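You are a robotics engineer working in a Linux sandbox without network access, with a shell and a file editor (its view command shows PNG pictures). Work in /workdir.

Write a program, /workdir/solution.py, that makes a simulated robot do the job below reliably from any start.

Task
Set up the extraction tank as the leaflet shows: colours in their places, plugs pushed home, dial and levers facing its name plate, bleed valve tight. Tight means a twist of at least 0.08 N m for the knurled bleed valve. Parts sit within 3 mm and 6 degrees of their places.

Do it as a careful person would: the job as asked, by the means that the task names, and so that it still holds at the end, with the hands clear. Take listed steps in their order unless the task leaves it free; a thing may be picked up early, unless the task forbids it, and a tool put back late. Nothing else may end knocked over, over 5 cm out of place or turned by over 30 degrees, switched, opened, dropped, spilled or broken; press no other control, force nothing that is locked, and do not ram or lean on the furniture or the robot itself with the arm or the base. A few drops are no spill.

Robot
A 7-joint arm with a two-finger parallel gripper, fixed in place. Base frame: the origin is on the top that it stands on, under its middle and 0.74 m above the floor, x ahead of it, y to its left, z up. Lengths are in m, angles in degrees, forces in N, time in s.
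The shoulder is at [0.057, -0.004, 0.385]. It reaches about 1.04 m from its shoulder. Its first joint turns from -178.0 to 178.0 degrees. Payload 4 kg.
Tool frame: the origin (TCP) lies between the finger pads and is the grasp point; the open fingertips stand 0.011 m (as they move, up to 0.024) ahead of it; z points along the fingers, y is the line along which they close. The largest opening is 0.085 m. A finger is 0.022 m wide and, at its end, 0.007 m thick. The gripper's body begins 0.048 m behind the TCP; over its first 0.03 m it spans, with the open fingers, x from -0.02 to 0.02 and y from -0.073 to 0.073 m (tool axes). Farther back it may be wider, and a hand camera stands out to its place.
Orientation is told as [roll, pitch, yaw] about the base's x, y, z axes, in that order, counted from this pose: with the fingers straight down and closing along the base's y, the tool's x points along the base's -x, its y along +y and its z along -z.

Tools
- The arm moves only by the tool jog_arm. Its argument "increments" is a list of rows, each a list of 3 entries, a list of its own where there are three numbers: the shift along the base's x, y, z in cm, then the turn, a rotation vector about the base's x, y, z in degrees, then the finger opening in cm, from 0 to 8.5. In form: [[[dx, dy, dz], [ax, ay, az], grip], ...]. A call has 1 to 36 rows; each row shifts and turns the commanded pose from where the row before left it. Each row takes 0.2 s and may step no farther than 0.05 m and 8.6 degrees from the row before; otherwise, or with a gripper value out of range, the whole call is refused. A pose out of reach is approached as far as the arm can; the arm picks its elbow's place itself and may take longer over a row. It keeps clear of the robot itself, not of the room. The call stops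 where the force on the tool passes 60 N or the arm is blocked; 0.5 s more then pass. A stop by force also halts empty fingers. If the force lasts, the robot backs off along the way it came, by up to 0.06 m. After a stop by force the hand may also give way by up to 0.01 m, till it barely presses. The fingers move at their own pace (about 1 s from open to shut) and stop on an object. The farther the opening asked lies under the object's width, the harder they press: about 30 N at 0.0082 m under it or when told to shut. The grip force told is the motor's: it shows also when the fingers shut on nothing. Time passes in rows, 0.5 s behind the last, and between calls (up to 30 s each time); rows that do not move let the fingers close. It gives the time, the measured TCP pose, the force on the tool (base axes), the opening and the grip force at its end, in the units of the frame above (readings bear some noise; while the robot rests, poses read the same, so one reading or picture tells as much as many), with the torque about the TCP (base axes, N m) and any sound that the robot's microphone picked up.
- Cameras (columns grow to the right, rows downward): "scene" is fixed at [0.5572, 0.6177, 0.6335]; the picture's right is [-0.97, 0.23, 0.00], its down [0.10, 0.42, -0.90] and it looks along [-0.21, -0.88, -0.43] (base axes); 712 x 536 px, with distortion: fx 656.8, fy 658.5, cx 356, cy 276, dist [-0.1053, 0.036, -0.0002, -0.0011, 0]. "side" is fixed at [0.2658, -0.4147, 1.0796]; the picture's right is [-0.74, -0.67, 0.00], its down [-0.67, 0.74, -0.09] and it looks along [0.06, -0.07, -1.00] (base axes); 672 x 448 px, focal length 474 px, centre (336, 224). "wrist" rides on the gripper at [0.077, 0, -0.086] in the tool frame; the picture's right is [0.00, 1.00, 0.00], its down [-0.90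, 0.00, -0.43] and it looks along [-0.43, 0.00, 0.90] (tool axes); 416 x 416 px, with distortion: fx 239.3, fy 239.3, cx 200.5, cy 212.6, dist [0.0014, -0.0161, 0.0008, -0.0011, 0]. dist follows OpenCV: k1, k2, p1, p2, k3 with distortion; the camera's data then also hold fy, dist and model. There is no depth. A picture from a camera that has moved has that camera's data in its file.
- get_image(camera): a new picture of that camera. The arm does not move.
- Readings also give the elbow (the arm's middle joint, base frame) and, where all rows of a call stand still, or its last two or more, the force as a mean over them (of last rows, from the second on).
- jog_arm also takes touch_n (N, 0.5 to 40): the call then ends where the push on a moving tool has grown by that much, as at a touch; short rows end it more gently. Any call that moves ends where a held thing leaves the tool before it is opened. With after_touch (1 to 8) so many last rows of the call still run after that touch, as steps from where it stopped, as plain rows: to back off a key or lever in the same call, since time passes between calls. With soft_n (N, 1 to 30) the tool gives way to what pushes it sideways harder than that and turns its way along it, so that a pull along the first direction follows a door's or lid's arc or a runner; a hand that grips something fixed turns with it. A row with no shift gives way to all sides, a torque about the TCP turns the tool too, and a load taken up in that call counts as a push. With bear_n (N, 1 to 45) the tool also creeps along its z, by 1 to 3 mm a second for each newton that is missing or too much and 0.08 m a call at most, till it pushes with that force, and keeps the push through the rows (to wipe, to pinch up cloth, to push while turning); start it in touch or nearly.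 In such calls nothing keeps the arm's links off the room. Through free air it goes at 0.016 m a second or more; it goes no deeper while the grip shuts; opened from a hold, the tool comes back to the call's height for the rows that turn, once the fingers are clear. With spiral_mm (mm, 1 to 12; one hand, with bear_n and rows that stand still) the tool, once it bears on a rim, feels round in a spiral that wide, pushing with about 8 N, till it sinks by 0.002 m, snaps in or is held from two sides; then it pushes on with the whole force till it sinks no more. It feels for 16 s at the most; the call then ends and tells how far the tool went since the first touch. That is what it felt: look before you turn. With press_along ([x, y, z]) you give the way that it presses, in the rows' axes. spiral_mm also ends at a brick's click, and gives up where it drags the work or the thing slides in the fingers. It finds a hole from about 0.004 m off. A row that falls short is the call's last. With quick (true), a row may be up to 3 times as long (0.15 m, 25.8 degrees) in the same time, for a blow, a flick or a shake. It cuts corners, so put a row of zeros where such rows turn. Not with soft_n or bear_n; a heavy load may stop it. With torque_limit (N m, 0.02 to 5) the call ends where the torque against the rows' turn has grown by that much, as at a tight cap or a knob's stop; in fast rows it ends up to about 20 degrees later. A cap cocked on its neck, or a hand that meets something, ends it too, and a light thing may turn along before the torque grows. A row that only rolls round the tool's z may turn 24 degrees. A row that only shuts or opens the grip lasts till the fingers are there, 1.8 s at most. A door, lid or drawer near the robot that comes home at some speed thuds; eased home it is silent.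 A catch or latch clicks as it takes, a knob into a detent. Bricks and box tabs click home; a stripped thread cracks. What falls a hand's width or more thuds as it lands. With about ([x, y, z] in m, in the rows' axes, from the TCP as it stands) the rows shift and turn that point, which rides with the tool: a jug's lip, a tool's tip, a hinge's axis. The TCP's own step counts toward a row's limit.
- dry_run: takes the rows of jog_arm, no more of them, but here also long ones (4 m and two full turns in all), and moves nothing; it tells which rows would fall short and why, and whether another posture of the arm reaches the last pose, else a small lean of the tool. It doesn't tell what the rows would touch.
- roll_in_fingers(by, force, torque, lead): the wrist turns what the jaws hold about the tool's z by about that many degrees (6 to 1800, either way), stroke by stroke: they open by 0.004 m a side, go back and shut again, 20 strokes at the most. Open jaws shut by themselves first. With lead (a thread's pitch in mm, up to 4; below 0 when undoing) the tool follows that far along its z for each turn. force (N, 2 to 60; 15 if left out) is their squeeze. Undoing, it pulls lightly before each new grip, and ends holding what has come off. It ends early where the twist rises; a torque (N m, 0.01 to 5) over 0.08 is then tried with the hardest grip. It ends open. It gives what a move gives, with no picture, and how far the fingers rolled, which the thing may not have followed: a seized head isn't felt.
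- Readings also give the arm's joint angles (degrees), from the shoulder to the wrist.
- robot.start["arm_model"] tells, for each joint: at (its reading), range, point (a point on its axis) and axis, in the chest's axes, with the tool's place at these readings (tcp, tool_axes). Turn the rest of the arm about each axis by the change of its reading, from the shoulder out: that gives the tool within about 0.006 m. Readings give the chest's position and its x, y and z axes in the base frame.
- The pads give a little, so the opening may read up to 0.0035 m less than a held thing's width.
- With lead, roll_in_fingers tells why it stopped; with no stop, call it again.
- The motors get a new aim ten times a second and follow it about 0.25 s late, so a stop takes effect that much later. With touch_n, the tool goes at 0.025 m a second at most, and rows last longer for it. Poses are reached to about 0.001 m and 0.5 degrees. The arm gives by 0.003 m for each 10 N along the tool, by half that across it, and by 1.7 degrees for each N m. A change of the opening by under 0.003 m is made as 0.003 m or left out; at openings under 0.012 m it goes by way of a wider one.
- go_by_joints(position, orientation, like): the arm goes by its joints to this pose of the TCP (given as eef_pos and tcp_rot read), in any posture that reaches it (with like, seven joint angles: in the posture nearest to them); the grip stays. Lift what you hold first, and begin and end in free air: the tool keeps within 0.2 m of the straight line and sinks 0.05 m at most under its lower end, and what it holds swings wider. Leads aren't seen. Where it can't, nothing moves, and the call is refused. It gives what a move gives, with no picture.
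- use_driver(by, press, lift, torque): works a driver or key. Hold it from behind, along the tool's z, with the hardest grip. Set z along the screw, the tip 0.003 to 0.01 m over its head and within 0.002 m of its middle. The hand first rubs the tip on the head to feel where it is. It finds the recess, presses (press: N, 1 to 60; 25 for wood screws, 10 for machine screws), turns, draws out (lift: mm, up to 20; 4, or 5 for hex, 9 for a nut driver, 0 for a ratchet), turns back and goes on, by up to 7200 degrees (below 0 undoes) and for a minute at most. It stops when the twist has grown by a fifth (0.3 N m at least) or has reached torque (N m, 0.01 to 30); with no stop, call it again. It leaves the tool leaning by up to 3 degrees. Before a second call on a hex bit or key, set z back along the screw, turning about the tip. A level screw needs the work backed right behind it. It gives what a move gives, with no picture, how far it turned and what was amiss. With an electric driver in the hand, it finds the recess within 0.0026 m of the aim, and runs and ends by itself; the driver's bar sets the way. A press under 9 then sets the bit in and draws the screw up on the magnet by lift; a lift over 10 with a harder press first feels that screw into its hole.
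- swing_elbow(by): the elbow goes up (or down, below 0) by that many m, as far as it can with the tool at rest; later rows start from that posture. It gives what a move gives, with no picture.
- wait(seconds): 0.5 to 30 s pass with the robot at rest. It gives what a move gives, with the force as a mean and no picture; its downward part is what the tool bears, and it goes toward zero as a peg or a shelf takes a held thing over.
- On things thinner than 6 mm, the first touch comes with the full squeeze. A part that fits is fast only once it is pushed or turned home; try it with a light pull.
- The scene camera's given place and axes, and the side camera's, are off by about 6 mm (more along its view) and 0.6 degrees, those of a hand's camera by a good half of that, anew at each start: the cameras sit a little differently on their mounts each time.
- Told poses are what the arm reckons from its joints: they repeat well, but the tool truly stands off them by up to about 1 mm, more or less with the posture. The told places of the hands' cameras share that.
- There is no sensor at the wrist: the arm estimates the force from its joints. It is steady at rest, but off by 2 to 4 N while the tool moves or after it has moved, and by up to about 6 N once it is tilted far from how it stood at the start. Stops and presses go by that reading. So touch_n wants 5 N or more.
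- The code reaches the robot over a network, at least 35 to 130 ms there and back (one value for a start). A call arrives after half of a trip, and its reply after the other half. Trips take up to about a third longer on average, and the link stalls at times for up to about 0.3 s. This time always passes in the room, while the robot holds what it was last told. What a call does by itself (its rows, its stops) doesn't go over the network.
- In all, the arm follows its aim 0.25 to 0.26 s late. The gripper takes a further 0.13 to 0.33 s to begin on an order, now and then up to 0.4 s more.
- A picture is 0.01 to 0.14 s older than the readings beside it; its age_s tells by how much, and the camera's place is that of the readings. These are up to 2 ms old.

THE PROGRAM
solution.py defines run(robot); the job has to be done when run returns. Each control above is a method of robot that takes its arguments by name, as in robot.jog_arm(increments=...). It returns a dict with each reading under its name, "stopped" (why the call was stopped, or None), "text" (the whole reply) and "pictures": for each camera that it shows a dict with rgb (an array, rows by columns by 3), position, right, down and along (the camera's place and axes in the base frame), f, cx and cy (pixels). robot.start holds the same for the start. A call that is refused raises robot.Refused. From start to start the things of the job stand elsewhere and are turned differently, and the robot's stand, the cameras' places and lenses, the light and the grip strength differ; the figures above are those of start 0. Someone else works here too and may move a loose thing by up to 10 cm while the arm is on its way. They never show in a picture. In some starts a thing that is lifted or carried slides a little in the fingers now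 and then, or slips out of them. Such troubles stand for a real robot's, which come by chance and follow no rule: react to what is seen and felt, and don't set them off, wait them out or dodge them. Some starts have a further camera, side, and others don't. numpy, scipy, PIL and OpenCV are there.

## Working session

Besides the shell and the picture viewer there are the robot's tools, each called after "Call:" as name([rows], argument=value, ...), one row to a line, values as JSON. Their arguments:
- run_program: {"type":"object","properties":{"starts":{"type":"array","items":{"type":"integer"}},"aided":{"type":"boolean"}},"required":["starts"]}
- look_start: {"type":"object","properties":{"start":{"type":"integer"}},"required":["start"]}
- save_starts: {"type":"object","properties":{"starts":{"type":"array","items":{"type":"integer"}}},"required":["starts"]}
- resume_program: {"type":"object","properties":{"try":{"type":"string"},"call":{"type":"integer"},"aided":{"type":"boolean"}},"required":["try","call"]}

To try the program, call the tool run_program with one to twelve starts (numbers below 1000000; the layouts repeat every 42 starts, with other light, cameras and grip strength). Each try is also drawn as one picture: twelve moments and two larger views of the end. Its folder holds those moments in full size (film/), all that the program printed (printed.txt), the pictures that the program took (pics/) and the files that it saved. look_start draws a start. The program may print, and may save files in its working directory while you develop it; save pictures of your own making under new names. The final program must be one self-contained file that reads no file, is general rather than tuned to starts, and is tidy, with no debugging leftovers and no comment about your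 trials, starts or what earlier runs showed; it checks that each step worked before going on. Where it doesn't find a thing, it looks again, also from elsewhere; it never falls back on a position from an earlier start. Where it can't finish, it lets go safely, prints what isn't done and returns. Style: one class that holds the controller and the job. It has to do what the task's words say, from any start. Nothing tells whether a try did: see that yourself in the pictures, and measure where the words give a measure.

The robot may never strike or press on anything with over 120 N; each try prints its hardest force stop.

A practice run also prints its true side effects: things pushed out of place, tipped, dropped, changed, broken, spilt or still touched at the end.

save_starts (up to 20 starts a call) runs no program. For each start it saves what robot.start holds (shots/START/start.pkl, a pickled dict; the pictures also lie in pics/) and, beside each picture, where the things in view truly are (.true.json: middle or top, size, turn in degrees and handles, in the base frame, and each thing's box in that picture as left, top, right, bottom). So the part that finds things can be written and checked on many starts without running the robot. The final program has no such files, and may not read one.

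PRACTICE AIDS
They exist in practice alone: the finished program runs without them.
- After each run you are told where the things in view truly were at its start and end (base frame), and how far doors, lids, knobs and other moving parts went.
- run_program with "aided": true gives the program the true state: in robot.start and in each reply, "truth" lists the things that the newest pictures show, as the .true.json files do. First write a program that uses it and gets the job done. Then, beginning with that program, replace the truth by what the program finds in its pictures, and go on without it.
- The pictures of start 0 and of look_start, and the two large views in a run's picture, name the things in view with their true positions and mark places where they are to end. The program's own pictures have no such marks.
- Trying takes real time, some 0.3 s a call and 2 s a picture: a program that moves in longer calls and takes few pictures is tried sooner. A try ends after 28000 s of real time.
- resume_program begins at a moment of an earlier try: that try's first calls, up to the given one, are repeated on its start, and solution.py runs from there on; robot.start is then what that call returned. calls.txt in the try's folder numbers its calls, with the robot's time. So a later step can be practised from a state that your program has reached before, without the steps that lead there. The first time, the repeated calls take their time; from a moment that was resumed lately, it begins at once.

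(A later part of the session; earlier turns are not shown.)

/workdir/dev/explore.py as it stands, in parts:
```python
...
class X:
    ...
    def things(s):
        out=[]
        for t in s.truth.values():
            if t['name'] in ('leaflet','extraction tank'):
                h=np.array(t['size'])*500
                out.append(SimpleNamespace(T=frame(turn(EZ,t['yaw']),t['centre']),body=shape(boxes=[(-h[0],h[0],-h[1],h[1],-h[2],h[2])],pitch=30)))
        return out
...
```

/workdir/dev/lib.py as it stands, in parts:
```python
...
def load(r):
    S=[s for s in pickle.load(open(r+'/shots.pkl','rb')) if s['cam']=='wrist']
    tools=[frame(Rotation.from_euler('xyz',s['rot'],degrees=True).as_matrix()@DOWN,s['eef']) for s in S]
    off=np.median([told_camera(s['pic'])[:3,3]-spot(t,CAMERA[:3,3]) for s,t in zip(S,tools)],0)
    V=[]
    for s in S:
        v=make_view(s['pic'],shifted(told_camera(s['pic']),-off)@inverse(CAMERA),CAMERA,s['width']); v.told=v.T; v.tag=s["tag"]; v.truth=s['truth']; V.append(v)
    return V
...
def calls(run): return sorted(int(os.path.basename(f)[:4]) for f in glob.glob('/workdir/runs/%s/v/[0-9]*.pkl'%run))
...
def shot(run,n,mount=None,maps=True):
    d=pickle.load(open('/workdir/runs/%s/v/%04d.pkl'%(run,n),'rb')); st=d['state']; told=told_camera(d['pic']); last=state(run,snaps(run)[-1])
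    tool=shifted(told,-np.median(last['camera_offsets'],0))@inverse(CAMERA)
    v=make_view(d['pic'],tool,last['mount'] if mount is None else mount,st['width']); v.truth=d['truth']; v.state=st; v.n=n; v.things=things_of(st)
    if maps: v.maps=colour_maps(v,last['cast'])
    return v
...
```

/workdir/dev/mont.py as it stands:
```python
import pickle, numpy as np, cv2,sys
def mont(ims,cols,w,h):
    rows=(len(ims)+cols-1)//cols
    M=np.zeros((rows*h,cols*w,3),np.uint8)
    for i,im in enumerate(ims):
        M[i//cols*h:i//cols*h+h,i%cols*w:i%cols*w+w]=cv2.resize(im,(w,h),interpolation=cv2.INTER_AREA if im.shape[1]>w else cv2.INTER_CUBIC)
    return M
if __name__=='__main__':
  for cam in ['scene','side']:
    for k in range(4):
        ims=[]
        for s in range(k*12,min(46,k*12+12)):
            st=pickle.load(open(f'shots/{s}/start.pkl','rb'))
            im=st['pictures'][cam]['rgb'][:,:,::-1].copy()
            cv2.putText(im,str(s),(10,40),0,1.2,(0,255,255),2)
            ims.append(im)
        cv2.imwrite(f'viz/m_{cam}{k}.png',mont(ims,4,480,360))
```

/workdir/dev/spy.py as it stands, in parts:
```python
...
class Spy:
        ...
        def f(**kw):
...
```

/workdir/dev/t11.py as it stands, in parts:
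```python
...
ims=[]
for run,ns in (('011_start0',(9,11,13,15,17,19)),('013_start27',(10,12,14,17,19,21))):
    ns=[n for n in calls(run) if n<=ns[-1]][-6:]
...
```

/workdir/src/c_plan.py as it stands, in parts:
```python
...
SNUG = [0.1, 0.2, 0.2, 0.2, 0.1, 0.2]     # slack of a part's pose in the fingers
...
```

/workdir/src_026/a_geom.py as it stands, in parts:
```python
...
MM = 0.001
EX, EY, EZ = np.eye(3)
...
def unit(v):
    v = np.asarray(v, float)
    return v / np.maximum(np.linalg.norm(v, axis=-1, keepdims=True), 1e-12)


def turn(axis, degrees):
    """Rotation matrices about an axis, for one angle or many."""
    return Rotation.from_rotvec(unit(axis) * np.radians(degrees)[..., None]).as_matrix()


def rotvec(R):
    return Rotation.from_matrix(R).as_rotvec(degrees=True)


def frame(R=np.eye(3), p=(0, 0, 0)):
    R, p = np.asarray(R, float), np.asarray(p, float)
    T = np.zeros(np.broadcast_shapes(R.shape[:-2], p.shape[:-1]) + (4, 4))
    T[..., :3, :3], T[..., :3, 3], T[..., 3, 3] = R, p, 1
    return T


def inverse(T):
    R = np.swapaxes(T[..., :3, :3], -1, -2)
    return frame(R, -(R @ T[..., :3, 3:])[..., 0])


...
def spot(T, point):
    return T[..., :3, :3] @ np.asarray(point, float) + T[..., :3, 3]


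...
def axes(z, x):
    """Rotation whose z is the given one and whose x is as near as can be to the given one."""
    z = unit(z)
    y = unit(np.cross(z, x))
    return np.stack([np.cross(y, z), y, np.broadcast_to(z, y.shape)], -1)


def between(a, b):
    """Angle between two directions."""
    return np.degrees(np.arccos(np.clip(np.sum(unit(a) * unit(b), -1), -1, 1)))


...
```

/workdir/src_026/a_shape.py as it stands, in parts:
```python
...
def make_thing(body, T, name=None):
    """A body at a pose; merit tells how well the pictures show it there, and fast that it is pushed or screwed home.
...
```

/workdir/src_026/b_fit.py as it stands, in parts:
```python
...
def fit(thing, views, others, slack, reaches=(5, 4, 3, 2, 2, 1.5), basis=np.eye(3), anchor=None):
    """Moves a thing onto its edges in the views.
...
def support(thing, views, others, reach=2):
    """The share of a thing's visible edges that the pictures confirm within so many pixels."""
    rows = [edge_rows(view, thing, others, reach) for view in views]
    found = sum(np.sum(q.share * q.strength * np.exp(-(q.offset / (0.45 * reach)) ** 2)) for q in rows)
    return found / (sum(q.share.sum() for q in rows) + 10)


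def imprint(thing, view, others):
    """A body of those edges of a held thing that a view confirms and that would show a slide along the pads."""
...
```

```bash
cd /workdir; cat src/b_fit.py
```

```text
# ---------------------------------------------------------------- fitting shapes to pictures

def hand_mask(lens, mount, width):
    """Pixels that the hand leaves free."""
    free = np.ones(lens.size[::-1], np.uint8)
    for block in hand_blocks(width)[:14]:
        local = carry(inverse(mount), block)
        local[:, 2] = np.maximum(local[:, 2], 0.02)
        corners = np.clip(local[:, :2] / local[:, 2:] * lens.f + lens.centre, -3000, 3000)
        cv2.fillConvexPoly(free, cv2.convexHull(corners.round().astype(np.int32)), 0)
    free[0] = free[int(0.83 * len(free)):] = free[:, [0, -1]] = 0
    return cv2.erode(free, np.ones((7, 7), np.uint8))


def make_view(picture, tool, mount, width):
    lens = lens_of(picture)
    return SimpleNamespace(lens=lens, tool=tool, T=tool @ mount, width=width, free=hand_mask(lens, mount, width),
                           image=cv2.GaussianBlur(picture["rgb"].astype(np.float32), (0, 0), 0.5))


def visible(view, thing, others, points):
    """Which points (in the thing's frame) the view shows."""
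    eye, world = view.T[:3, 3], carry(thing.T, points)
    local = (world - eye) @ view.T[:3, :3]
    seen = (local[:, 2] > 0.03) & (sample(view.free, to_pixels(view.lens, local)) > 0) & (world[:, 2] > -3 * MM)
    sight = unit(middle_of(thing) - eye)
    for other in [thing, *others]:
        off = np.cross(middle_of(other) - eye, sight)
        if seen.any() and off @ off < (other.body.size + 1.3 * thing.body.size) ** 2:
            back = inverse(other.T)
            seen[seen] = ~blocked(other.body, carry(back, world[seen]), spot(back, eye))
    return seen


def hidden_share(thing, others, eye):
    """The share of a thing that others hide from an eye."""
    points = carry(thing.T, thing.body.points[::12])
    hidden = np.zeros(len(points), bool)
    for other in others:
        if np.linalg.norm(middle_of(other) - middle_of(thing)) < other.body.size + 0.08:
            hidden |= blocked(other.body, carry(inverse(other.T), points), spot(inverse(other.T), eye))
    return hidden.mean()


def nearest_edges(view, world, tangents, reach):
    """Searches across projected edges for the picture's own: offsets, normals and strengths."""
    uv = project(view, world)
    t = project(view, world + tangents * MM) - uv
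    foreshortened = np.linalg.norm(t, axis=1) / (view.lens.f[0] * MM / np.linalg.norm(world - view.T[:3, 3], axis=1))
    t = unit(t)
    n = t[:, ::-1] * [-1, 1]
    s = np.arange(-reach - 1.5, reach + 1.6, 0.5)
    line = uv[:, None] + s[:, None] * n[:, None]
    profile = sum(sample(view.image, line + k * t[:, None]) for k in (-0.8, 0, 0.8)) / 3
    step = profile[:, 3:] - profile[:, :-3]
    grey = step.mean(2)
    slope = np.sqrt(grey ** 2 + 4 * np.mean((step - grey[..., None]) ** 2, 2))
    slope /= profile.mean((1, 2))[:, None] + 25
    s = (np.arange(slope.shape[1]) * 0.5 - reach - 0.75)[1:-1]
    left, mid, right = slope[:, :-2], slope[:, 1:-1], slope[:, 2:]
    merit = np.minimum(mid, 0.35) ** 0.7 * np.exp(-(s / reach) ** 2) * ((mid >= left) & (mid > right))
    merit *= sample(view.free, line[:, 3:3 + len(s)]) > 0
    i, k = np.arange(len(uv)), merit.argmax(1)
    curve = np.minimum(left[i, k] - 2 * mid[i, k] + right[i, k], -1e-6)
    offset = s[k] + np.clip(0.25 * (left[i, k] - right[i, k]) / curve, -0.25, 0.25)
    strength = np.clip((mid[i, k] - 0.025) / 0.1, 0, 1) * (merit[i, k] > 0)
    return offset, n, strength, np.clip(foreshortened, 0, 1)


def edge_rows(view, thing, others, reach):
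    """Edge offsets of a thing in one view, and how they change with its pose and the camera's."""
    points, tangents = outline(thing.body, spot(inverse(thing.T), view.T[:3, 3]))
    seen = visible(view, thing, others, points)
    world = carry(thing.T, points[seen])
    offset, n, strength, share = nearest_edges(view, world, tangents[seen] @ thing.T[:3, :3].T, reach)
    local = (world - view.T[:3, 3]) @ view.T[:3, :3]
    m = np.c_[n, -np.sum(n * local[:, :2], 1) / local[:, 2]] * view.lens.f[0] / local[:, 2:]
    outer = m @ view.T[:3, :3].T
    return SimpleNamespace(offset=offset, strength=strength, share=share, seen=seen, normal=outer,
                           by_pose=np.c_[outer, np.cross(world - thing.T[:3, 3], outer)],
                           by_camera=-np.c_[m, np.cross(local, m)])


def trust(rows, reach):
    return rows.strength * rows.share / (1 + (rows.offset / (0.25 * reach + 0.15)) ** 2)


def nudged(T, step):
    return frame(Rotation.from_rotvec(step[3:]).as_matrix() @ T[:3, :3], T[:3, 3] + step[:3])


def fit(thing, views, others, slack, reaches=(5, 4, 3, 2, 2, 1.5), basis=np.eye(3), anchor=None):
    """Moves a thing onto its edges in the views.

    slack gives how far it may stray from the anchor: three shifts (mm) and three turns (degrees)
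    along the columns of basis.
    """
    anchor = thing.T if anchor is None else anchor
    B = np.kron(np.eye(2), basis)
    prior = B @ np.diag(1 / (np.array(slack) * ([MM] * 3 + [np.pi / 180] * 3)) ** 2) @ B.T
    for reach in reaches:
        rows = [edge_rows(view, thing, others, reach) for view in views]
        J, r = np.concatenate([q.by_pose for q in rows]), np.concatenate([q.offset for q in rows])
        w = np.concatenate([trust(q, reach) for q in rows]) / (0.4 * reach) ** 2
        strayed = np.r_[thing.T[:3, 3] - anchor[:3, 3], np.radians(rotvec(thing.T[:3, :3] @ anchor[:3, :3].T))]
        thing.T = nudged(thing.T, np.linalg.solve(J.T @ (J * w[:, None]) + prior, J.T @ (w * r) - prior @ strayed))


def support(thing, views, others, reach=2):
    """The share of a thing's visible edges that the pictures confirm within so many pixels."""
    rows = [edge_rows(view, thing, others, reach) for view in views]
    found = sum(np.sum(q.share * q.strength * np.exp(-(q.offset / (0.45 * reach)) ** 2)) for q in rows)
    return found / (sum(q.share.sum() for q in rows) + 10)


def imprint(thing, view, others):
    """A body of those edges of a held thing that a view confirms and that would show a slide along the pads."""
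    points, tangents = outline(thing.body, spot(inverse(thing.T), view.T[:3, 3]))
    rows = edge_rows(view, thing, others, 2.5)
    points = points[rows.seen] + (rows.normal * (rows.offset / np.sum(rows.normal ** 2, 1))[:, None]) @ thing.T[:3, :3]
    clear = (rows.strength * rows.share > 0.4) & (np.abs(unit(rows.normal) @ view.tool[:3, 1]) < 0.93)
    return SimpleNamespace(**{**vars(thing.body), "points": points[clear], "tangents": tangents[rows.seen][clear],
                              "boxes": [], "rods": []})


def slide_onto_edges(thing, view, shifts):
    """The thing, moved by that one of many shifts at which its edges fit the view best."""
    points = carry(thing.T, thing.body.points[::2])
    pixels = project(view, points + shifts[:, None])
    normals = unit(project(view, points + thing.body.tangents[::2] @ thing.T[:3, :3].T * MM) - project(view, points))
    normals = normals[:, ::-1] * [-1, 1]
    shade = np.log(view.image.mean(2) + 25)
    steps = np.abs(sample(shade, pixels + normals) - sample(shade, pixels - normals))
    found = []
    for k in spread_out(shifts, np.minimum(steps, 0.25).sum(1), 1.5 * MM, 12):
        found.append(make_thing(thing.body, shifted(thing.T, shifts[k])))
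        fit(found[-1], [view], [], [2, 2, 2, 0.01, 0.01, 0.01], (3, 2, 2))
    return max(found, key=lambda moved: support(moved, [view], []))


def calibrate(views, thing, mount, own_view, fingers):
    """How the camera sits on the hand, from views of a thing that stands still and a view of the fingers."""
    degree, start = np.pi / 180, thing.T
    spread = np.r_[[4 * MM] * 3, [0.6 * degree] * 3, [20 * MM] * 2, 0.1 * MM, [0.03 * degree] * 2, 5 * degree,
                   [0.15 * MM] * 3, [0.02 * degree] * 2, 0.3 * degree, ([0.7 * MM] * 3 + [0.07 * degree] * 3) * len(views)]
    x = np.zeros(len(spread))
    for wide in (10, 8, 6, 5, 4, 3, 2, 2, 1.5):
        H, g = np.diag(spread ** -2), -x * spread ** -2
        for k, view in enumerate([own_view, *views]):
            own, reach = np.arange(6) + 12 + 6 * k, wide if k else min(wide, 2.5)
            view.T = view.tool @ mount @ nudged(np.eye(4), x[:6] + x[own])
            rows = edge_rows(view, thing if k else fingers, [], reach)
            J, used = np.c_[rows.by_camera, rows.by_pose * (k > 0), rows.by_camera], np.r_[np.arange(12), own]
            weighted = J.T * trust(rows, reach) / (0.4 * reach) ** 2
            H[np.ix_(used, used)] += weighted @ J
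            g[used] += weighted @ rows.offset
        x += np.linalg.solve(H, g)
        thing.T = nudged(start, x[6:12])
    return mount @ nudged(np.eye(4), x[:6])
```

View /workdir/viz/a.png

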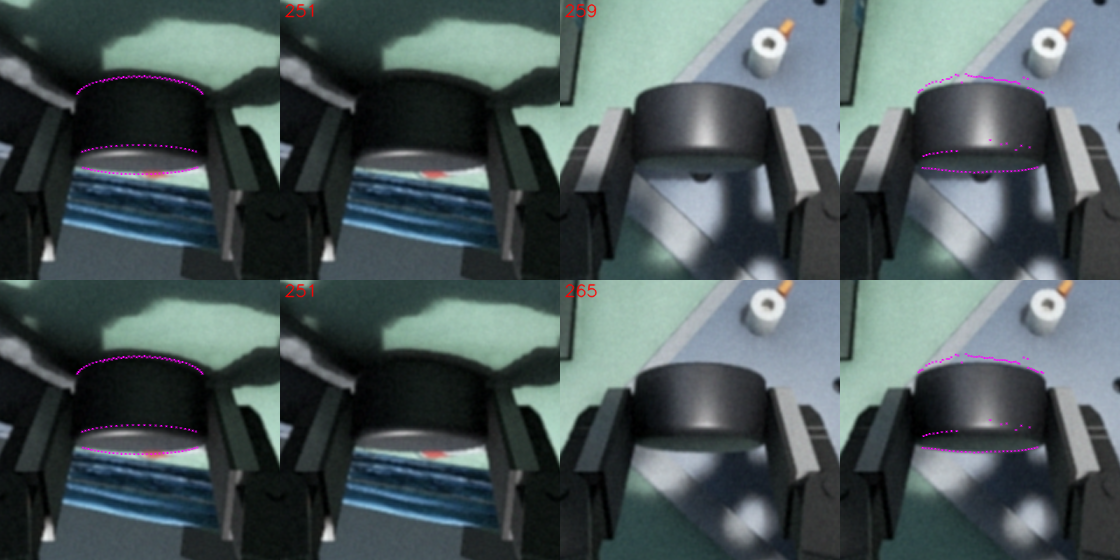

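```bash
cd /workdir; cat dev/lib.py | head -60; cat > dev/t32.py <<'E'
exec(open('/workdir/dev/lib2.py').read())
TRUE={'board':'cartridge board','tank':'extraction tank','lid':'teal tank lid','rack':'white tube rack','gauge':'vacuum gauge','valve':'knurled bleed valve'}
def key(n):
    w=n.split(); return TRUE.get(n) or ('white stopcock' if w[0]=='stopcock' else w[0]+(' collection tube' if w[-1]=='tube' else ' sorbent cartridge'))
np.set_printoptions(precision=1)
out=[]
for r in sorted(glob.glob('runs/01[1-46]*')+glob.glob('runs/0[2-9]*'))[int(sys.argv[1])::2]:
    run=os.path.basename(r); ref=None
    for n in calls(run):
        d=pickle.load(open('runs/%s/v/%04d.pkl'%(run,n),'rb')); st=d['state']; h=st['held']
        if not h or not d['truth']: ref=None; continue
        T=st['things'][h][0]; c=[q for q in d['truth'] if q['name']==key(h)]
        if not c: continue
        q=min(c,key=lambda q:np.linalg.norm(T[:3,3]-q['centre'])); p=spot(inverse(st['tool']),q['centre'])/MM
        v=shot(run,n,maps=False); t=v.things[h]
        if not t.body.small: continue
        v.free=np.ones_like(v.free)
        if ref is not None and n>ref[4]+20: continue
        if ref is None:
            t.T=v.tool@t.in_hand; fit(t,[v],[],SNUG,(2,2),axes(t.T[:3,2],v.tool[:3,1]))
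            ref=(imprint(t,v,[]),inverse(v.tool)@t.T,p,-v.tool[2,:3],n); continue
        basis=axes(spot(v.tool@ref[1],t.body.middle)-v.T[:3,3],v.tool[:3,1])
        def attempt(body,H,shift,twist,slack,reaches):
            g=make_thing(body,v.tool@frame(turn(EY,twist),shift)@H); fit(g,[v],[],slack,reaches,basis)
            return support(g,[v],[],4)-5*np.linalg.norm(shift)-0.004*abs(twist),inverse(v.tool)@g.T
        downs=unit(np.array([ref[3],-v.tool[2,:3]])*[1,0,1]); Z=np.zeros(3)
        still=attempt(ref[0],ref[1],Z,0,SNUG,(2,2))
        best=max([attempt(ref[0],ref[1],far*MM*dn,tw,[0.4,1,0.2,3,1,1],(4,3,2,2,1.5)) for dn in downs[:1+(between(*downs)>15)] for far in (0,3,6,9,12,16) for tw in (0,-7,7,-15,15)],key=lambda t:t[0])
        ms=attempt(t.body,ref[1],Z,0,SNUG,(2,2))[0]; mb=attempt(t.body,best[1],Z,0,SNUG,(2,2))[0]
        mid=(t.body.corners.min(0)+t.body.corners.max(0))/2
        sl=(spot(best[1],mid)-spot(ref[1],mid))/MM
        out.append((run,ref[4],n,h,len(ref[0].points),still[0],best[0],ms,mb,sl,rotvec(best[1][:3,:3]@ref[1][:3,:3].T),p-ref[2]))
pickle.dump(out,open('/tmp/t32_%s.pkl'%sys.argv[1],'wb'))
E
export OMP_NUM_THREADS=1; time (python dev/t32.py 0 & python dev/t32.py 1; wait)
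cat > dev/t33.py <<'E'
import pickle,numpy as np
np.set_printoptions(precision=1,suppress=True)
out=sorted(pickle.load(open('/tmp/t32_0.pkl','rb'))+pickle.load(open('/tmp/t32_1.pkl','rb')),key=lambda o:o[:3]); print(len(out))
for o in out:
    if np.linalg.norm(o[-1])>2.3 or o[6]>max(1.35*o[5],0.45): print('%s %d %d %s n%d imp %.2f %.2f mod %.2f %.2f'%o[:9],*o[9:])
E
python dev/t33.py | sed 's/  */ /g; s/_start/_/'
```

```text
import pickle,sys,glob,os,time
for f in sorted(glob.glob('/workdir/src/*.py')):
    exec(compile(open(f).read(),f,'exec')) if os.path.basename(f)[0] in 'abc' else None
np.set_printoptions(precision=4,suppress=True,linewidth=200)
sys.path.insert(0,'/workdir/dev')
from mont import mont
def overlay(v,things,centre=None,half=None,size=480,mask=False,gamma=0.7):
    im=(255*(np.clip(v.image[:,:,::-1],0,255)/255.)**gamma).astype(np.uint8)
    if centre is None: c=(v.lens.size-1)/2; half=max(v.lens.size)/2
    else: c=project(v,np.array(centre)[None])[0]
    k=size/(2*half); M=np.array([[k,0,size/2-k*c[0]],[0,k,size/2-k*c[1]]])
    im=cv2.warpAffine(im,M,(size,size),flags=cv2.INTER_CUBIC)
    if mask:
        m=cv2.warpAffine(v.free,M,(size,size)); cv2.drawContours(im,cv2.findContours(m,cv2.RETR_LIST,cv2.CHAIN_APPROX_NONE)[0],-1,(255,0,0),1)
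    for t in things:
        P,_=outline(t.body,spot(inverse(t.T),v.T[:3,3])); P=P[visible(v,t,[o for o in things if o is not t],P)]
        for u in project(v,carry(t.T,P))@M[:,:2].T+M[:,2]:
            cv2.circle(im,(int(u[0]*8),int(u[1]*8)),6 if k>2 else 3,(255,0,255),-1,cv2.LINE_AA,3)
    return im
def ortho(v,T,hx,hy,k):
    X,Y=np.meshgrid(np.arange(-hx,hx,1/k),np.arange(hy,-hy,-1/k))
    P=carry(T,np.stack([X,Y,0*X],-1).reshape(-1,3)*MM).reshape(X.shape+(3,))
    return (255*(sample(v.image,project(v,P))[:,:,::-1]/255.)**.6).astype(np.uint8)
RUNS=sorted(glob.glob('/workdir/runs/009*')+glob.glob('/workdir/runs/010*'),key=lambda r:int(r.split('start')[1]))
def load(r):
    S=[s for s in pickle.load(open(r+'/shots.pkl','rb')) if s['cam']=='wrist']
    tools=[frame(Rotation.from_euler('xyz',s['rot'],degrees=True).as_matrix()@DOWN,s['eef']) for s in S]
    off=np.median([told_camera(s['pic'])[:3,3]-spot(t,CAMERA[:3,3]) for s,t in zip(S,tools)],0)
    V=[]
    for s in S:
        v=make_view(s['pic'],shifted(told_camera(s['pic']),-off)@inverse(CAMERA),CAMERA,s['width']); v.told=v.T; v.tag=s["tag"]; v.truth=s['truth']; V.append(v)
    return V
def truth_of(V):
    out={}
    for v in V:
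        for t in v.truth or []:
            k=t['name']
            if k=='white stopcock':
                k=next((n for n,o in out.items() if 'stopcock' in n and np.linalg.norm(np.subtract(o['centre'],t['centre']))<0.008),'white stopcock %d'%sum('white stopcock' in n for n in out))
            out.setdefault(k,t)
    return out
def things_of(d):
    out={}
    for n,(T,h,m) in d['things'].items():
        if n=='leaflet' and T[2,2]>0.9: T=T@frame(turn(EX,63.3),[0,-0.096,0])
        t=out[n]=make_thing({**BODIES,'stand':STAND,'wall':WALL,'unseen':UNSEEN}[n],T,n); t.in_hand=h; t.merit=m
    return out
def calls(run): return sorted(int(os.path.basename(f)[:4]) for f in glob.glob('/workdir/runs/%s/v/[0-9]*.pkl'%run))
def snaps(run): return sorted(int(os.path.basename(f)[1:5]) for f in glob.glob('/workdir/runs/%s/v/s*.pkl'%run))
def state(run,n): return pickle.load(open('/workdir/runs/%s/v/s%04d.pkl'%(run,n),'rb'))
def shot(run,n,mount=None,maps=True):
    d=pickle.load(open('/workdir/runs/%s/v/%04d.pkl'%(run,n),'rb')); st=d['state']; told=told_camera(d['pic']); last=state(run,snaps(run)[-1])
    tool=shifted(told,-np.median(last['camera_offsets'],0))@inverse(CAMERA)
    v=make_view(d['pic'],tool,last['mount'] if mount is None else mount,st['width']); v.truth=d['truth']; v.state=st; v.n=n; v.things=things_of(st)
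    if maps: v.maps=colour_maps(v,last['cast'])
    return v
def after(run,n):
    """things as known after picture n"""
    c=[k for k in calls(run) if k>n]; s=[k for k in snaps(run) if k>=n]
    if s and (not c or s[0]<c[0]): return things_of(state(run,s[0]))
834
013_27 150 153 blue tube n104 imp 0.21 0.44 mod 0.37 0.50 [0.6 0. 3.2] [ 0.2 -0.7 -0. ] [-12.2 0.5 -7.2]
013_27 248 262 gauge n40 imp 0.48 0.67 mod 0.63 0.66 [-0.6 0.2 2.5] [ 0.1 -0.7 -0.2] [-2.6 0.4 3.4]
013_27 600 609 yellow cartridge n39 imp 0.21 0.43 mod 0.52 0.48 [-5.3 -1. 5.2] [-0.8 2.3 0.8] [-7.5 0.4 -0.8]
013_27 600 612 yellow cartridge n39 imp 0.25 0.50 mod 0.55 0.50 [1. 0.4 1.1] [ 0.4 9.2 -0.4] [-6.7 -0.1 -0.5]
013_27 600 614 yellow cartridge n39 imp 0.31 0.38 mod 0.50 0.47 [ 0.1 -0.1 0.9] [ 0.1 0.9 -0.1] [-7.5 0.8 -0.4]
013_27 600 616 yellow cartridge n39 imp 0.26 0.46 mod 0.45 0.51 [-3.5 -0.6 -0.1] [-0.4 -4.9 0.3] [-6.9 0.6 -0.7]
013_27 600 618 yellow cartridge n39 imp 0.16 0.40 mod 0.47 0.43 [-4.9 0.7 -2.2] [ 0.7 -15.4 -0.5] [-7.9 0.6 -1.3]
013_27 600 620 yellow cartridge n39 imp 0.26 0.49 mod 0.53 0.55 [-5.2 -0.5 -1.2] [ -0.9 -13.9 0.6] [-7.6 1.2 -1.1]
016_0 197 200 gauge n38 imp 0.16 0.70 mod 0.52 0.72 [0.5 0.1 3.3] [ 0.1 -0.1 -0.5] [ 0.3 -1.3 4.1]
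016_0 197 203 gauge n38 imp 0.12 0.71 mod 0.51 0.70 [0.5 0.1 3.4] [ 0.1 0.3 -0.5] [ 1. -1.6 3.6]
016_22 375 387 stopcock 1 n54 imp 0.42 0.68 mod 0.50 0.66 [-0.4 0. 1.9] [0.1 6.6 0. ] [ 1. -0.2 -0.1]
016_22 375 390 stopcock 1 n54 imp 0.44 0.69 mod 0.48 0.65 [-0.3 -0. 1.9] [0.1 6.3 0. ] [0.9 0.1 0.6]
016_22 375 392 stopcock 1 n54 imp 0.40 0.67 mod 0.45 0.62 [-0.4 0. 1.9] [0.3 6.4 0. ] [ 1.4 -0.2 0.6]
016_22 375 395 stopcock 1 n54 imp 0.40 0.67 mod 0.43 0.58 [-0.4 0. 1.9] [0. 6.4 0. ] [ 0.9 0.1 -0.2]
016_22 669 681 blue cartridge n94 imp 0.47 0.67 mod 0.45 0.78 [-1. 0.1 3. ] [0.3 0.2 0.3] [-0.6 -0.4 -1.4]
016_22 669 686 blue cartridge n94 imp 0.49 0.68 mod 0.46 0.79 [0.7 0.1 0.6] [0.2 0.1 0.2] [-1.2 -0.1 -1.5]
016_22 669 689 blue cartridge n94 imp 0.47 0.66 mod 0.42 0.81 [0.7 0. 0.7] [0.2 0.1 0.2] [-1.2 -0.3 -1.5]
023_0 294 309 stopcock 1 n47 imp 0.66 0.67 mod 0.70 0.70 [-0.1 -0. -0.3] [-0.1 -0.9 -0. ] [-0.2 -1. -2.2]
023_0 294 312 stopcock 1 n47 imp 0.52 0.63 mod 0.61 0.67 [-0.5 0.1 -1. ] [-0. -2.5 0. ] [-0.6 -1.5 -2.5]
023_0 294 314 stopcock 1 n47 imp 0.52 0.61 mod 0.61 0.68 [-0.4 0. -1. ] [-0.2 -2.7 -0. ] [-0.1 -0.2 -2.5]
026_17 674 693 red cartridge n118 imp 0.82 0.81 mod 0.83 0.83 [-0. 0. 0.] [0.1 0.1 0.1] [ 1.9 -1.6 0.8]
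026_17 764 769 blue cartridge n109 imp 0.44 0.45 mod 0.64 0.64 [ 0.2 0. -0.1] [-0. -0.3 0. ] [-2.2 0.8 0.2]
026_27 165 171 blue tube n104 imp 0.37 0.79 mod 0.53 0.78 [0.5 0.1 3.4] [-0.2 -0.3 -0. ] [-0.3 0.2 3.7]
026_27 165 174 blue tube n104 imp 0.33 0.83 mod 0.52 0.76 [ 0.5 -0. 3.5] [ 0. -0.2 -0. ] [0.2 0.7 3.7]
026_27 448 453 stopcock 2 n53 imp 0.40 0.45 mod 0.45 0.49 [-0.1 -0.1 -0.7] [-0.3 -1.9 -0. ] [ 0.9 -0.1 -2.5]
026_36 97 102 red tube n109 imp 0.45 0.67 mod 0.67 0.71 [-3.1 0. 4.5] [ 0.1 -2.5 -0.1] [-0.1 -0.3 2. ]
026_36 97 105 red tube n109 imp 0.52 0.82 mod 0.71 0.77 [-0.1 0. 1.8] [-0. -1.1 0. ] [-0.1 -0.3 2. ]
026_36 609 614 stopcock 2 n52 imp 0.28 0.59 mod 0.50 0.67 [-2.9 -0.3 0.5] [ 0.1 -2.8 -0.3] [-0.6 0.2 -2.3]
026_36 609 617 stopcock 2 n52 imp 0.28 0.43 mod 0.47 0.60 [-3.4 0.2 -0. ] [ 0.2 -7. -0. ] [-0.9 -0.4 -5.2]
027_8 574 583 blue cartridge n90 imp 0.71 0.71 mod 0.50 0.50 [-0.4 -0.1 0.6] [-0. 1. 0.] [-2.3 -0.7 -0.3]
028_11 756 765 blue cartridge n98 imp 0.49 0.71 mod 0.39 0.81 [1. 0. 0.5] [0. 0.7 0. ] [ 1. 0.6 -0.2]
028_12 278 284 gauge n40 imp 0.18 0.64 mod 0.61 0.70 [1.5 0.3 0.4] [ 0.1 -1.2 -0. ] [-0.8 -0.9 2.7]
028_12 278 287 gauge n40 imp 0.21 0.63 mod 0.63 0.74 [ 1.5 -0.3 -0.1] [-0.1 -3.1 -0. ] [-0.6 -1.2 2.9]
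028_12 396 404 stopcock 1 n51 imp 0.21 0.32 mod 0.31 0.33 [ 2.9 -0.4 0.5] [-0.6 6.2 0.1] [ 0.4 0.1 -3.1]
028_12 685 691 red cartridge n113 imp 0.41 0.55 mod 0.57 0.62 [-2.1 0.2 2.7] [ 0.2 0.9 -0.3] [-0.2 -0.2 1.6]
028_15 68 77 red tube n103 imp 0.59 0.85 mod 0.72 0.78 [-0.5 0. 2.4] [-0.2 -0.3 -0. ] [-0.3 0.3 1. ]
028_15 242 247 gauge n32 imp 0.03 0.67 mod 0.46 0.67 [1.5 0. 1.1] [-0.1 0.4 0. ] [0.6 0.2 3. ]
028_15 242 250 gauge n32 imp 0.03 0.70 mod 0.48 0.66 [1.4 0. 1.2] [-0. 0.7 -0. ] [0.8 0.3 2.7]
028_15 242 255 gauge n32 imp 0.03 0.63 mod 0.44 0.58 [ 3.8 -0. 0.1] [-0.1 8.4 0. ] [0.8 0.6 3.2]
028_2 322 329 stopcock 1 n81 imp 0.70 0.76 mod 0.74 0.73 [0. 0.1 0.3] [-0.1 -3.8 -0.2] [ 1.6 -2. 0.2]
028_2 347 353 stopcock 1 n55 imp 0.64 0.64 mod 0.60 0.61 [ 0. -0.1 -0. ] [0.2 0.2 0.1] [ 0.3 -2.3 -0.5]
028_2 372 380 stopcock 1 n56 imp 0.75 0.75 mod 0.70 0.70 [ 0.1 -0. -0.1] [-0.2 -0.5 0.1] [-2.4 0.5 1.2]
028_3 496 501 stopcock 1 n56 imp 0.37 0.53 mod 0.57 0.61 [-3.4 -0. 0.1] [-0.1 -5.9 0. ] [-0.6 -0.3 -2.5]
028_3 496 504 stopcock 1 n56 imp 0.34 0.56 mod 0.54 0.65 [-2.6 0.1 0.9] [ 0.1 -1.8 -0.2] [-1. -0.1 -2.6]
028_6 124 130 red tube n110 imp 0.65 0.66 mod 0.69 0.68 [ 0.3 -0. 0.1] [0. 0.5 0. ] [-1.2 2. -0. ]
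028_6 251 259 gauge n103 imp 0.42 0.64 mod 0.44 0.59 [0.2 0.6 5.5] [0.9 8.8 0.1] [-0.8 1. -0. ]
028_6 251 265 gauge n103 imp 0.52 0.72 mod 0.47 0.60 [-0.1 0.5 -0.3] [0.2 1.9 0.7] [-1.5 0.2 0.1]
028_9 569 577 red cartridge n117 imp 0.79 0.79 mod 0.87 0.86 [-0.2 -0. 0.1] [ 0. -0. 0.] [-1.1 2.5 0.4]
real	1m29.876s
user	2m48.724s
sys	0m2.505s
```

```bash
cd /workdir; cat > dev/t34.py <<'E'
exec(open('/workdir/dev/lib2.py').read())
TRUE={'gauge':'vacuum gauge','valve':'knurled bleed valve'}
def key(n):
    w=n.split(); return TRUE.get(n) or ('white stopcock' if w[0]=='stopcock' else w[0]+(' collection tube' if w[-1]=='tube' else ' sorbent cartridge'))
np.set_printoptions(precision=1)
out=sorted(pickle.load(open('/tmp/t32_0.pkl','rb'))+pickle.load(open('/tmp/t32_1.pkl','rb')),key=lambda o:o[:3]); R=[]
def tr(v,t):
    return min([q for q in v.truth if q['name']==key(t.name)],key=lambda q:np.linalg.norm(t.T[:3,3]-q['centre']))
for o in out:
    if not (o[6]>max(1.3*o[5],0.43)) or o[0]=='013_start27' and o[1]!=248: continue
    v=shot(o[0],o[1],maps=False); v.free=np.ones_like(v.free); t=v.things[o[3]]
    t.T=v.tool@t.in_hand; fit(t,[v],[],SNUG,(2,2),axes(t.T[:3,2],v.tool[:3,1])); g0=imprint(t,v,[]); H=inverse(v.tool)@t.T; hung=-v.tool[2,:3]; q0=tr(v,t); tool0=v.tool
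    v=shot(o[0],o[2],maps=False); v.free=np.ones_like(v.free); q1=tr(v,v.things[o[3]])
    basis=axes(spot(v.tool@H,t.body.middle)-v.T[:3,3],v.tool[:3,1]); downs=unit(np.array([hung,-v.tool[2,:3]])*[1,0,1]); mid=(t.body.corners.min(0)+t.body.corners.max(0))/2
    trials=[]
    for dn in downs[:1+(between(*downs)>15)]:
      for far in (0,3,6,9,12,16):
        for tw in (0,-7,7,-15,15):
            g=make_thing(g0,v.tool@frame(turn(EY,tw),far*MM*dn)@H); fit(g,[v],[],[0.4,1,0.2,3,1,1],(4,3,2,2,1.5),basis); G=inverse(v.tool)@g.T
            trials.append((support(g,[v],[],4),far,tw,(spot(G,mid)-spot(H,mid))/MM,rotvec(G[:3,:3]@H[:3,:3].T)[1],between(g.T[:3,2],EZ)))
    R.append((o,trials,q1['tilt'],between((v.tool@H)[:3,2],EZ),downs))
pickle.dump(R,open('/tmp/t34.pkl','wb'))
for o,trials,tilt,t0,downs in R:
    s=''
    for a,b in ((5,0.004),(12,0.008),(20,0.012)):
        k=max(trials,key=lambda t:t[0]-a*t[1]*MM-b*abs(t[2])); s+=' | %d/%d e%.1f tw%.0f t%.0f'%(k[1],k[2],np.linalg.norm((k[3]-o[-1])[[0,2]]),k[4],k[5])
    print(o[0].replace('start',''),o[2],o[3][:8],o[-1],'tilt %d (%.0f)'%(tilt,t0),downs[:,[0,2]].round(1).tolist(),s)
E
OMP_NUM_THREADS=1 python dev/t34.py | sed 's/  */ /g'
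```

```text
013_27 262 gauge [-2.6 0.4 3.4] tilt 2 (1) [[-0.0, 1.0], [-0.0, 1.0]] | 3/0 e2.1 tw-1 t0 | 3/0 e2.1 tw-1 t0 | 3/0 e2.1 tw-1 t0
016_0 200 gauge [ 0.3 -1.3 4.1] tilt 4 (0) [[0.1, 1.0], [0.0, 1.0]] | 3/0 e0.8 tw-0 t0 | 3/0 e0.8 tw-0 t0 | 3/0 e0.8 tw-0 t0
016_0 203 gauge [ 1. -1.6 3.6] tilt 4 (0) [[0.1, 1.0], [0.0, 1.0]] | 3/0 e0.5 tw0 t0 | 3/0 e0.5 tw0 t0 | 3/0 e0.5 tw0 t0
016_22 387 stopcock [ 1. -0.2 -0.1] tilt 10 (3) [[0.0, 1.0], [-0.0, 1.0]] | 0/0 e2.5 tw7 t9 | 0/0 e2.5 tw7 t9 | 0/0 e2.5 tw7 t9
016_22 390 stopcock [0.9 0.1 0.6] tilt 10 (3) [[0.0, 1.0], [-0.0, 1.0]] | 0/0 e1.8 tw6 t9 | 0/0 e1.8 tw6 t9 | 0/0 e1.8 tw6 t9
016_22 392 stopcock [ 1.4 -0.2 0.6] tilt 10 (3) [[0.0, 1.0], [-0.0, 1.0]] | 0/0 e2.2 tw6 t9 | 0/0 e2.2 tw6 t9 | 0/0 e2.2 tw6 t9
016_22 395 stopcock [ 0.9 0.1 -0.2] tilt 8 (0) [[0.0, 1.0], [0.0, 1.0]] | 0/0 e2.5 tw6 t6 | 0/0 e2.5 tw6 t6 | 0/0 e2.5 tw6 t6
016_22 681 blue car [-0.6 -0.4 -1.4] tilt 11 (8) [[0.7, 0.7], [-0.6, 0.8]] | 3/0 e4.4 tw0 t8 | 3/0 e4.4 tw0 t8 | 0/0 e1.9 tw-1 t9
016_22 686 blue car [-1.2 -0.1 -1.5] tilt 11 (8) [[0.7, 0.7], [-0.6, 0.8]] | 0/0 e2.8 tw0 t8 | 0/0 e2.8 tw0 t8 | 0/0 e2.8 tw0 t8
016_22 689 blue car [-1.2 -0.3 -1.5] tilt 11 (8) [[0.7, 0.7], [-0.6, 0.8]] | 0/0 e2.9 tw0 t8 | 0/0 e2.9 tw0 t8 | 0/0 e2.9 tw0 t8
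026_27 171 blue tub [-0.3 0.2 3.7] tilt 0 (0) [[-0.0, 1.0], [0.0, 1.0]] | 3/0 e0.8 tw-0 t0 | 3/0 e0.8 tw-0 t0 | 3/0 e0.8 tw-0 t0
026_27 174 blue tub [0.2 0.7 3.7] tilt 0 (0) [[-0.0, 1.0], [0.0, 1.0]] | 3/0 e0.3 tw-0 t0 | 3/0 e0.3 tw-0 t0 | 3/0 e0.3 tw-0 t0
026_36 102 red tube [-0.1 -0.3 2. ] tilt 0 (0) [[0.3, 1.0], [0.3, 1.0]] | 3/-7 e3.8 tw-3 t3 | 0/0 e0.8 tw3 t3 | 0/0 e0.8 tw3 t3
026_36 105 red tube [-0.1 -0.3 2. ] tilt 0 (0) [[0.3, 1.0], [0.3, 1.0]] | 3/0 e0.2 tw-1 t1 | 3/0 e0.2 tw-1 t1 | 3/0 e0.2 tw-1 t1
026_36 614 stopcock [-0.6 0.2 -2.3] tilt 1 (0) [[0.0, 1.0], [-0.0, 1.0]] | 0/-7 e3.7 tw-3 t3 | 0/-7 e3.7 tw-3 t3 | 0/-7 e3.7 tw-3 t3
026_36 617 stopcock [-0.9 -0.4 -5.2] tilt 3 (0) [[0.0, 1.0], [-0.0, 1.0]] | 0/-7 e5.8 tw-7 t7 | 0/-7 e5.8 tw-7 t7 | 0/-7 e5.8 tw-7 t7
028_11 765 blue car [ 1. 0.6 -0.2] tilt 2 (0) [[0.7, 0.7], [-0.7, 0.7]] | 0/0 e0.7 tw1 t1 | 0/0 e0.7 tw1 t1 | 0/0 e0.7 tw1 t1
028_12 284 gauge [-0.8 -0.9 2.7] tilt 1 (0) [[0.1, 1.0], [0.0, 1.0]] | 0/0 e3.2 tw-1 t1 | 0/0 e3.2 tw-1 t1 | 0/0 e3.2 tw-1 t1
028_12 287 gauge [-0.6 -1.2 2.9] tilt 1 (0) [[0.1, 1.0], [0.0, 1.0]] | 0/0 e3.7 tw-3 t3 | 0/0 e3.7 tw-3 t3 | 0/0 e3.7 tw-3 t3
028_12 691 red cart [-0.2 -0.2 1.6] tilt 5 (0) [[-0.5, 0.9], [0.8, 0.6]] | 3/0 e2.2 tw1 t1 | 0/0 e0.7 tw3 t3 | 0/0 e0.7 tw3 t3
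028_12 694 red cart [-0.4 0. 1.8] tilt 5 (0) [[-0.5, 0.9], [0.8, 0.6]] | 3/0 e1.9 tw1 t1 | 0/0 e0.6 tw3 t3 | 0/0 e0.6 tw3 t3
028_15 77 red tube [-0.3 0.3 1. ] tilt 0 (0) [[-0.0, 1.0], [-0.0, 1.0]] | 3/0 e1.4 tw-0 t0 | 0/0 e1.1 tw-1 t1 | 0/0 e1.1 tw-1 t1
028_15 247 gauge [0.6 0.2 3. ] tilt 1 (0) [[-0.0, 1.0], [-0.0, 1.0]] | 0/0 e2.1 tw0 t1 | 0/0 e2.1 tw0 t1 | 0/0 e2.1 tw0 t1
028_15 250 gauge [0.8 0.3 2.7] tilt 1 (0) [[-0.0, 1.0], [-0.0, 1.0]] | 0/0 e1.6 tw1 t1 | 0/0 e1.6 tw1 t1 | 0/0 e1.6 tw1 t1
028_15 255 gauge [0.8 0.6 3.2] tilt 2 (1) [[-0.0, 1.0], [0.0, 1.0]] | 0/7 e4.3 tw8 t8 | 0/7 e4.3 tw8 t8 | 0/0 e2.4 tw-0 t1
028_3 501 stopcock [-0.6 -0.3 -2.5] tilt 2 (0) [[-0.0, 1.0], [0.0, 1.0]] | 0/-7 e3.8 tw-6 t6 | 0/-7 e3.8 tw-6 t6 | 0/-7 e3.8 tw-6 t6
028_3 504 stopcock [-1. -0.1 -2.6] tilt 2 (0) [[-0.0, 1.0], [0.0, 1.0]] | 0/-7 e3.9 tw-2 t2 | 0/-7 e3.9 tw-2 t2 | 0/-7 e3.9 tw-2 t2
028_6 259 gauge [-0.8 1. -0. ] tilt 4 (0) [[0.7, 0.7], [-0.8, 0.6]] | 6/7 e5.6 tw9 t9 | 0/0 e0.7 tw2 t2 | 0/0 e0.7 tw2 t2
028_6 265 gauge [-1.5 0.2 0.1] tilt 5 (9) [[0.7, 0.7], [-0.7, 0.7]] | 0/0 e1.4 tw2 t7 | 0/0 e1.4 tw2 t7 | 0/0 e1.4 tw2 t7
```

```bash
cd /workdir; sed -i 's/for far in (0,3,6,9,12,16)/for far in (-6,-3,0,3,6,9,12,16)/; s/((5,0.004),(12,0.008),(20,0.012))/((10,0.008),(14,0.01))/; s/a\*t\[1\]\*MM/a*abs(t[1])*MM/; s/,downs\[:,\[0,2\]\].round(1).tolist(),s)/,s,"%.2f %.2f"%(o[5],k[0]-a*abs(k[1])*MM-b*abs(k[2])))/; s/if not (o\[6\]>max(1.3\*o\[5\],0.43))/if not (o[6]>max(1.3*o[5],0.43) or o[-1][2]<-2.1)/' dev/t34.py; OMP_NUM_THREADS=1 python dev/t34.py | sed 's/  */ /g' | grep -v "^016_22 [36][89][0-9]\|^026_27 17\|^016_0"
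```

```text
013_27 262 gauge [-2.6 0.4 3.4] tilt 2 (1) | 3/0 e2.1 tw-1 t0 | 3/0 e2.1 tw-1 t0 0.48 0.64
023_0 309 stopcock [-0.2 -1. -2.2] tilt 5 (0) | -3/0 e1.7 tw-2 t2 | 0/0 e1.9 tw-1 t1 0.66 0.67
023_0 312 stopcock [-0.6 -1.5 -2.5] tilt 5 (0) | 0/0 e1.5 tw-3 t2 | 0/0 e1.5 tw-3 t2 0.52 0.63
023_0 314 stopcock [-0.1 -0.2 -2.5] tilt 5 (0) | 0/0 e1.6 tw-3 t3 | 0/0 e1.6 tw-3 t3 0.52 0.61
026_27 453 stopcock [ 0.9 -0.1 -2.5] tilt 2 (0) | -3/0 e1.0 tw3 t3 | -3/0 e1.0 tw3 t3 0.40 0.71
026_36 102 red tube [-0.1 -0.3 2. ] tilt 0 (0) | 3/0 e0.7 tw-3 t3 | 0/0 e0.8 tw3 t3 0.45 0.64
026_36 105 red tube [-0.1 -0.3 2. ] tilt 0 (0) | 3/0 e0.2 tw-1 t1 | 3/0 e0.2 tw-1 t1 0.52 0.80
026_36 614 stopcock [-0.6 0.2 -2.3] tilt 1 (0) | -3/0 e0.9 tw-2 t2 | -3/0 e0.9 tw-2 t2 0.28 0.65
026_36 617 stopcock [-0.9 -0.4 -5.2] tilt 3 (0) | -6/0 e1.3 tw-3 t3 | -6/0 e1.3 tw-3 t3 0.28 0.57
028_11 765 blue car [ 1. 0.6 -0.2] tilt 2 (0) | 0/0 e0.7 tw1 t1 | 0/0 e0.7 tw1 t1 0.49 0.71
028_12 284 gauge [-0.8 -0.9 2.7] tilt 1 (0) | 0/0 e3.2 tw-1 t1 | 0/0 e3.2 tw-1 t1 0.18 0.64
028_12 287 gauge [-0.6 -1.2 2.9] tilt 1 (0) | 0/0 e3.7 tw-3 t3 | 0/0 e3.7 tw-3 t3 0.21 0.63
028_12 404 stopcock [ 0.4 0.1 -3.1] tilt 2 (0) | -3/0 e1.0 tw2 t2 | -3/0 e1.0 tw2 t2 0.21 0.58
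028_12 691 red cart [-0.2 -0.2 1.6] tilt 5 (0) | 0/0 e0.7 tw3 t3 | 0/0 e0.7 tw3 t3 0.41 0.55
028_12 694 red cart [-0.4 0. 1.8] tilt 5 (0) | 3/0 e1.9 tw1 t1 | 0/0 e0.6 tw3 t3 0.41 0.53
028_15 77 red tube [-0.3 0.3 1. ] tilt 0 (0) | 0/0 e1.1 tw-1 t1 | 0/0 e1.1 tw-1 t1 0.59 0.84
028_15 247 gauge [0.6 0.2 3. ] tilt 1 (0) | 0/0 e2.1 tw0 t1 | 0/0 e2.1 tw0 t1 0.03 0.67
028_15 250 gauge [0.8 0.3 2.7] tilt 1 (0) | 0/0 e1.6 tw1 t1 | 0/0 e1.6 tw1 t1 0.03 0.70
028_15 255 gauge [0.8 0.6 3.2] tilt 2 (1) | 0/7 e4.3 tw8 t8 | 0/7 e4.3 tw8 t8 0.03 0.59
028_3 501 stopcock [-0.6 -0.3 -2.5] tilt 2 (0) | -3/0 e0.9 tw-1 t1 | -3/0 e0.9 tw-1 t1 0.37 0.58
028_3 504 stopcock [-1. -0.1 -2.6] tilt 2 (0) | -3/0 e1.1 tw-1 t2 | -3/0 e1.1 tw-1 t2 0.34 0.64
028_6 259 gauge [-0.8 1. -0. ] tilt 4 (0) | 0/0 e0.7 tw2 t2 | 0/0 e0.7 tw2 t2 0.42 0.60
028_6 265 gauge [-1.5 0.2 0.1] tilt 5 (9) | 0/0 e1.4 tw2 t7 | 0/0 e1.4 tw2 t7 0.52 0.72
```

```bash
cd /workdir; cat > dev/t35.py <<'E'
import pickle,numpy as np
R=pickle.load(open('/tmp/t34.pkl','rb'))
def ev(f):
    E=[];T=[]
    for o,trials,tilt,t0,downs in R:
        k=max(trials,key=lambda t:t[0]-f(t,downs)); E.append(np.linalg.norm((k[3]-o[-1])[[0,2]])); T.append(abs(k[5]-tilt))
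    return np.array(E),np.array(T)
def show(n,f):
    E,T=ev(f); print(n,'mean %.2f max %.1f n>2.5 %d tilt %.1f %.0f'%(E.mean(),E.max(),(E>2.5).sum(),T.mean(),T.max()))
show('start',lambda t,d:.014*abs(t[1])+.01*abs(t[2]))
for a in (.005,.01,.015):
  for b in (.02,.04,.06):
    for c in (.005,.01):
        show((a,b,c),lambda t,d:a*np.linalg.norm(t[3])+b*np.linalg.norm(np.cross(d,t[3]),axis=1).min()+c*abs(t[4]))
E
python dev/t35.py
```

```text
start mean 1.58 max 4.3 n>2.5 5 tilt 1.8 6
(0.005, 0.02, 0.005) mean 1.58 max 4.4 n>2.5 4 tilt 1.6 4
(0.005, 0.02, 0.01) mean 1.58 max 4.4 n>2.5 4 tilt 1.6 4
(0.005, 0.04, 0.005) mean 1.58 max 4.4 n>2.5 4 tilt 1.6 4
(0.005, 0.04, 0.01) mean 1.59 max 4.4 n>2.5 4 tilt 1.7 4
(0.005, 0.06, 0.005) mean 1.43 max 3.2 n>2.5 3 tilt 1.6 4
(0.005, 0.06, 0.01) mean 1.52 max 3.2 n>2.5 3 tilt 1.7 4
(0.01, 0.02, 0.005) mean 1.68 max 4.4 n>2.5 5 tilt 1.7 4
(0.01, 0.02, 0.01) mean 1.59 max 4.4 n>2.5 4 tilt 1.7 4
(0.01, 0.04, 0.005) mean 1.47 max 3.2 n>2.5 3 tilt 1.6 4
(0.01, 0.04, 0.01) mean 1.52 max 3.2 n>2.5 3 tilt 1.6 4
(0.01, 0.06, 0.005) mean 1.47 max 3.2 n>2.5 3 tilt 1.6 4
(0.01, 0.06, 0.01) mean 1.47 max 3.2 n>2.5 3 tilt 1.6 4
(0.015, 0.02, 0.005) mean 1.57 max 3.7 n>2.5 4 tilt 1.7 4
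(0.015, 0.02, 0.01) mean 1.52 max 3.2 n>2.5 3 tilt 1.6 4
(0.015, 0.04, 0.005) mean 1.43 max 3.2 n>2.5 3 tilt 1.6 4
(0.015, 0.04, 0.01) mean 1.47 max 3.2 n>2.5 3 tilt 1.6 4
(0.015, 0.06, 0.005) mean 1.43 max 3.2 n>2.5 3 tilt 1.6 4
(0.015, 0.06, 0.01) mean 1.47 max 3.2 n>2.5 3 tilt 1.6 4
```

```bash
cd /workdir; cp -r src src_028; cat dev/edit.py; grep "sits_at gauge" runs/028*/log.txt | grep True | sed 's/.*start//; s/log.txt//' | tr '\n' ';' | sed 's/  */ /g; s/sits_at gauge True//g; s/err \[[^]]*\]//g'; echo; grep -n "HUNT gauge" -A7 runs/028_start6/log.txt | grep -v "jog_" | cut -c1-150 | head -30
```

```text
def sub(p,*pairs):
    s=open(p).read()
    for a,b in pairs:
        assert s.count(a)==1,(p,a,s.count(a))
        s=s.replace(a,b)
    open(p,'w').write(s)
def span(p,a,b,new):
    s=open(p).read(); i=s.index(a); k=s.index(b,i) if b else len(s); open(p,'w').write(s[:i]+new+s[k:])
10/:  0.89  tilt 0/0 yaw 5.6/6.0 yaw off -0.5;11/:  0.83  tilt 0/0 yaw -129.3/-130.0 yaw off 0.8;12/:  0.79  tilt 0/0 yaw -7.4/-7.0 yaw off 0.1;14/:  0.81  tilt 0/0 yaw 65.6/66.0 yaw off -0.1;15/:  0.89  tilt 0/0 yaw 154.1/154.0 yaw off -0.0;16/:  0.87  tilt 0/0 yaw 58.6/59.0 yaw off 0.2;2/:  0.81  tilt 0/0 yaw 91.4/92.0 yaw off 0.0;3/:  0.86  tilt 0/0 yaw 43.7/43.0 yaw off 0.1;4/:  0.74  tilt 0/0 yaw 6.0/6.0 yaw off 0.3;50/:  0.79  tilt 0/0 yaw -16.5/-19.0 yaw off -1.3;9/:  0.91  tilt 0/0 yaw -112.4/-113.0 yaw off 0.3;
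466: HUNT gauge
467-  search 417 gauge 3 False  
468-  search 421 gauge 2 False  
469-  search 425 gauge 2 True 0.80 err [-113.5  114.2   31.8] tilt 50/90 yaw 141.8/23.0
470-  touch_up board [-0.6 -0.2] sup 0.44 err [-2.2 -1.  -0. ] tilt 0/0 yaw 135.1/135.0
471-  search 425 blue cartridge 2 False  
472-  confirm 425 blue cartridge 2 True 0.84 err [-0.6 -0.3  0.6] tilt 87/88 yaw 145.5/-35.0
473-  confirm 425 valve 2 True 1.01 err [ 0.2 -1.2  1.3] tilt 4/0 yaw 134.3/135.0
--
479: HUNT gauge
480-  search 437 gauge 3 False  
481-  search 441 gauge 2 True 0.76 err [160.7  76.2 101.4] tilt 123/90 yaw -102.6/23.0
482-  touch_up board [1.2 1.1] sup 0.59 err [-1.   0.1 -0. ] tilt 0/0 yaw 135.2/135.0
483-  search 441 stopcock 1 2 False  
484-  confirm 441 stopcock 1 2 True 0.83 err [-0.4 -0.3  1.2] tilt 17/15 yaw -129.4/-129.0
485-  search 441 stopcock 2 2 False  
486-  confirm 441 stopcock 2 2 True 0.85 err [-1.2  0.6  1.4] tilt 3/0 yaw -45.2/-45.0
--
490: HUNT gauge
491-  search 451 gauge 3 True 0.85 err [ 1.1 -0.6  2.3] tilt 91/90 yaw 25.8/23.0
492-  touch_up tank [-0.9 -0.6] sup 0.61 err [-0.7 -0.2 -0. ] tilt 0/0 yaw -94.2/-94.0
494-SNAP 452 end cpu 317
```

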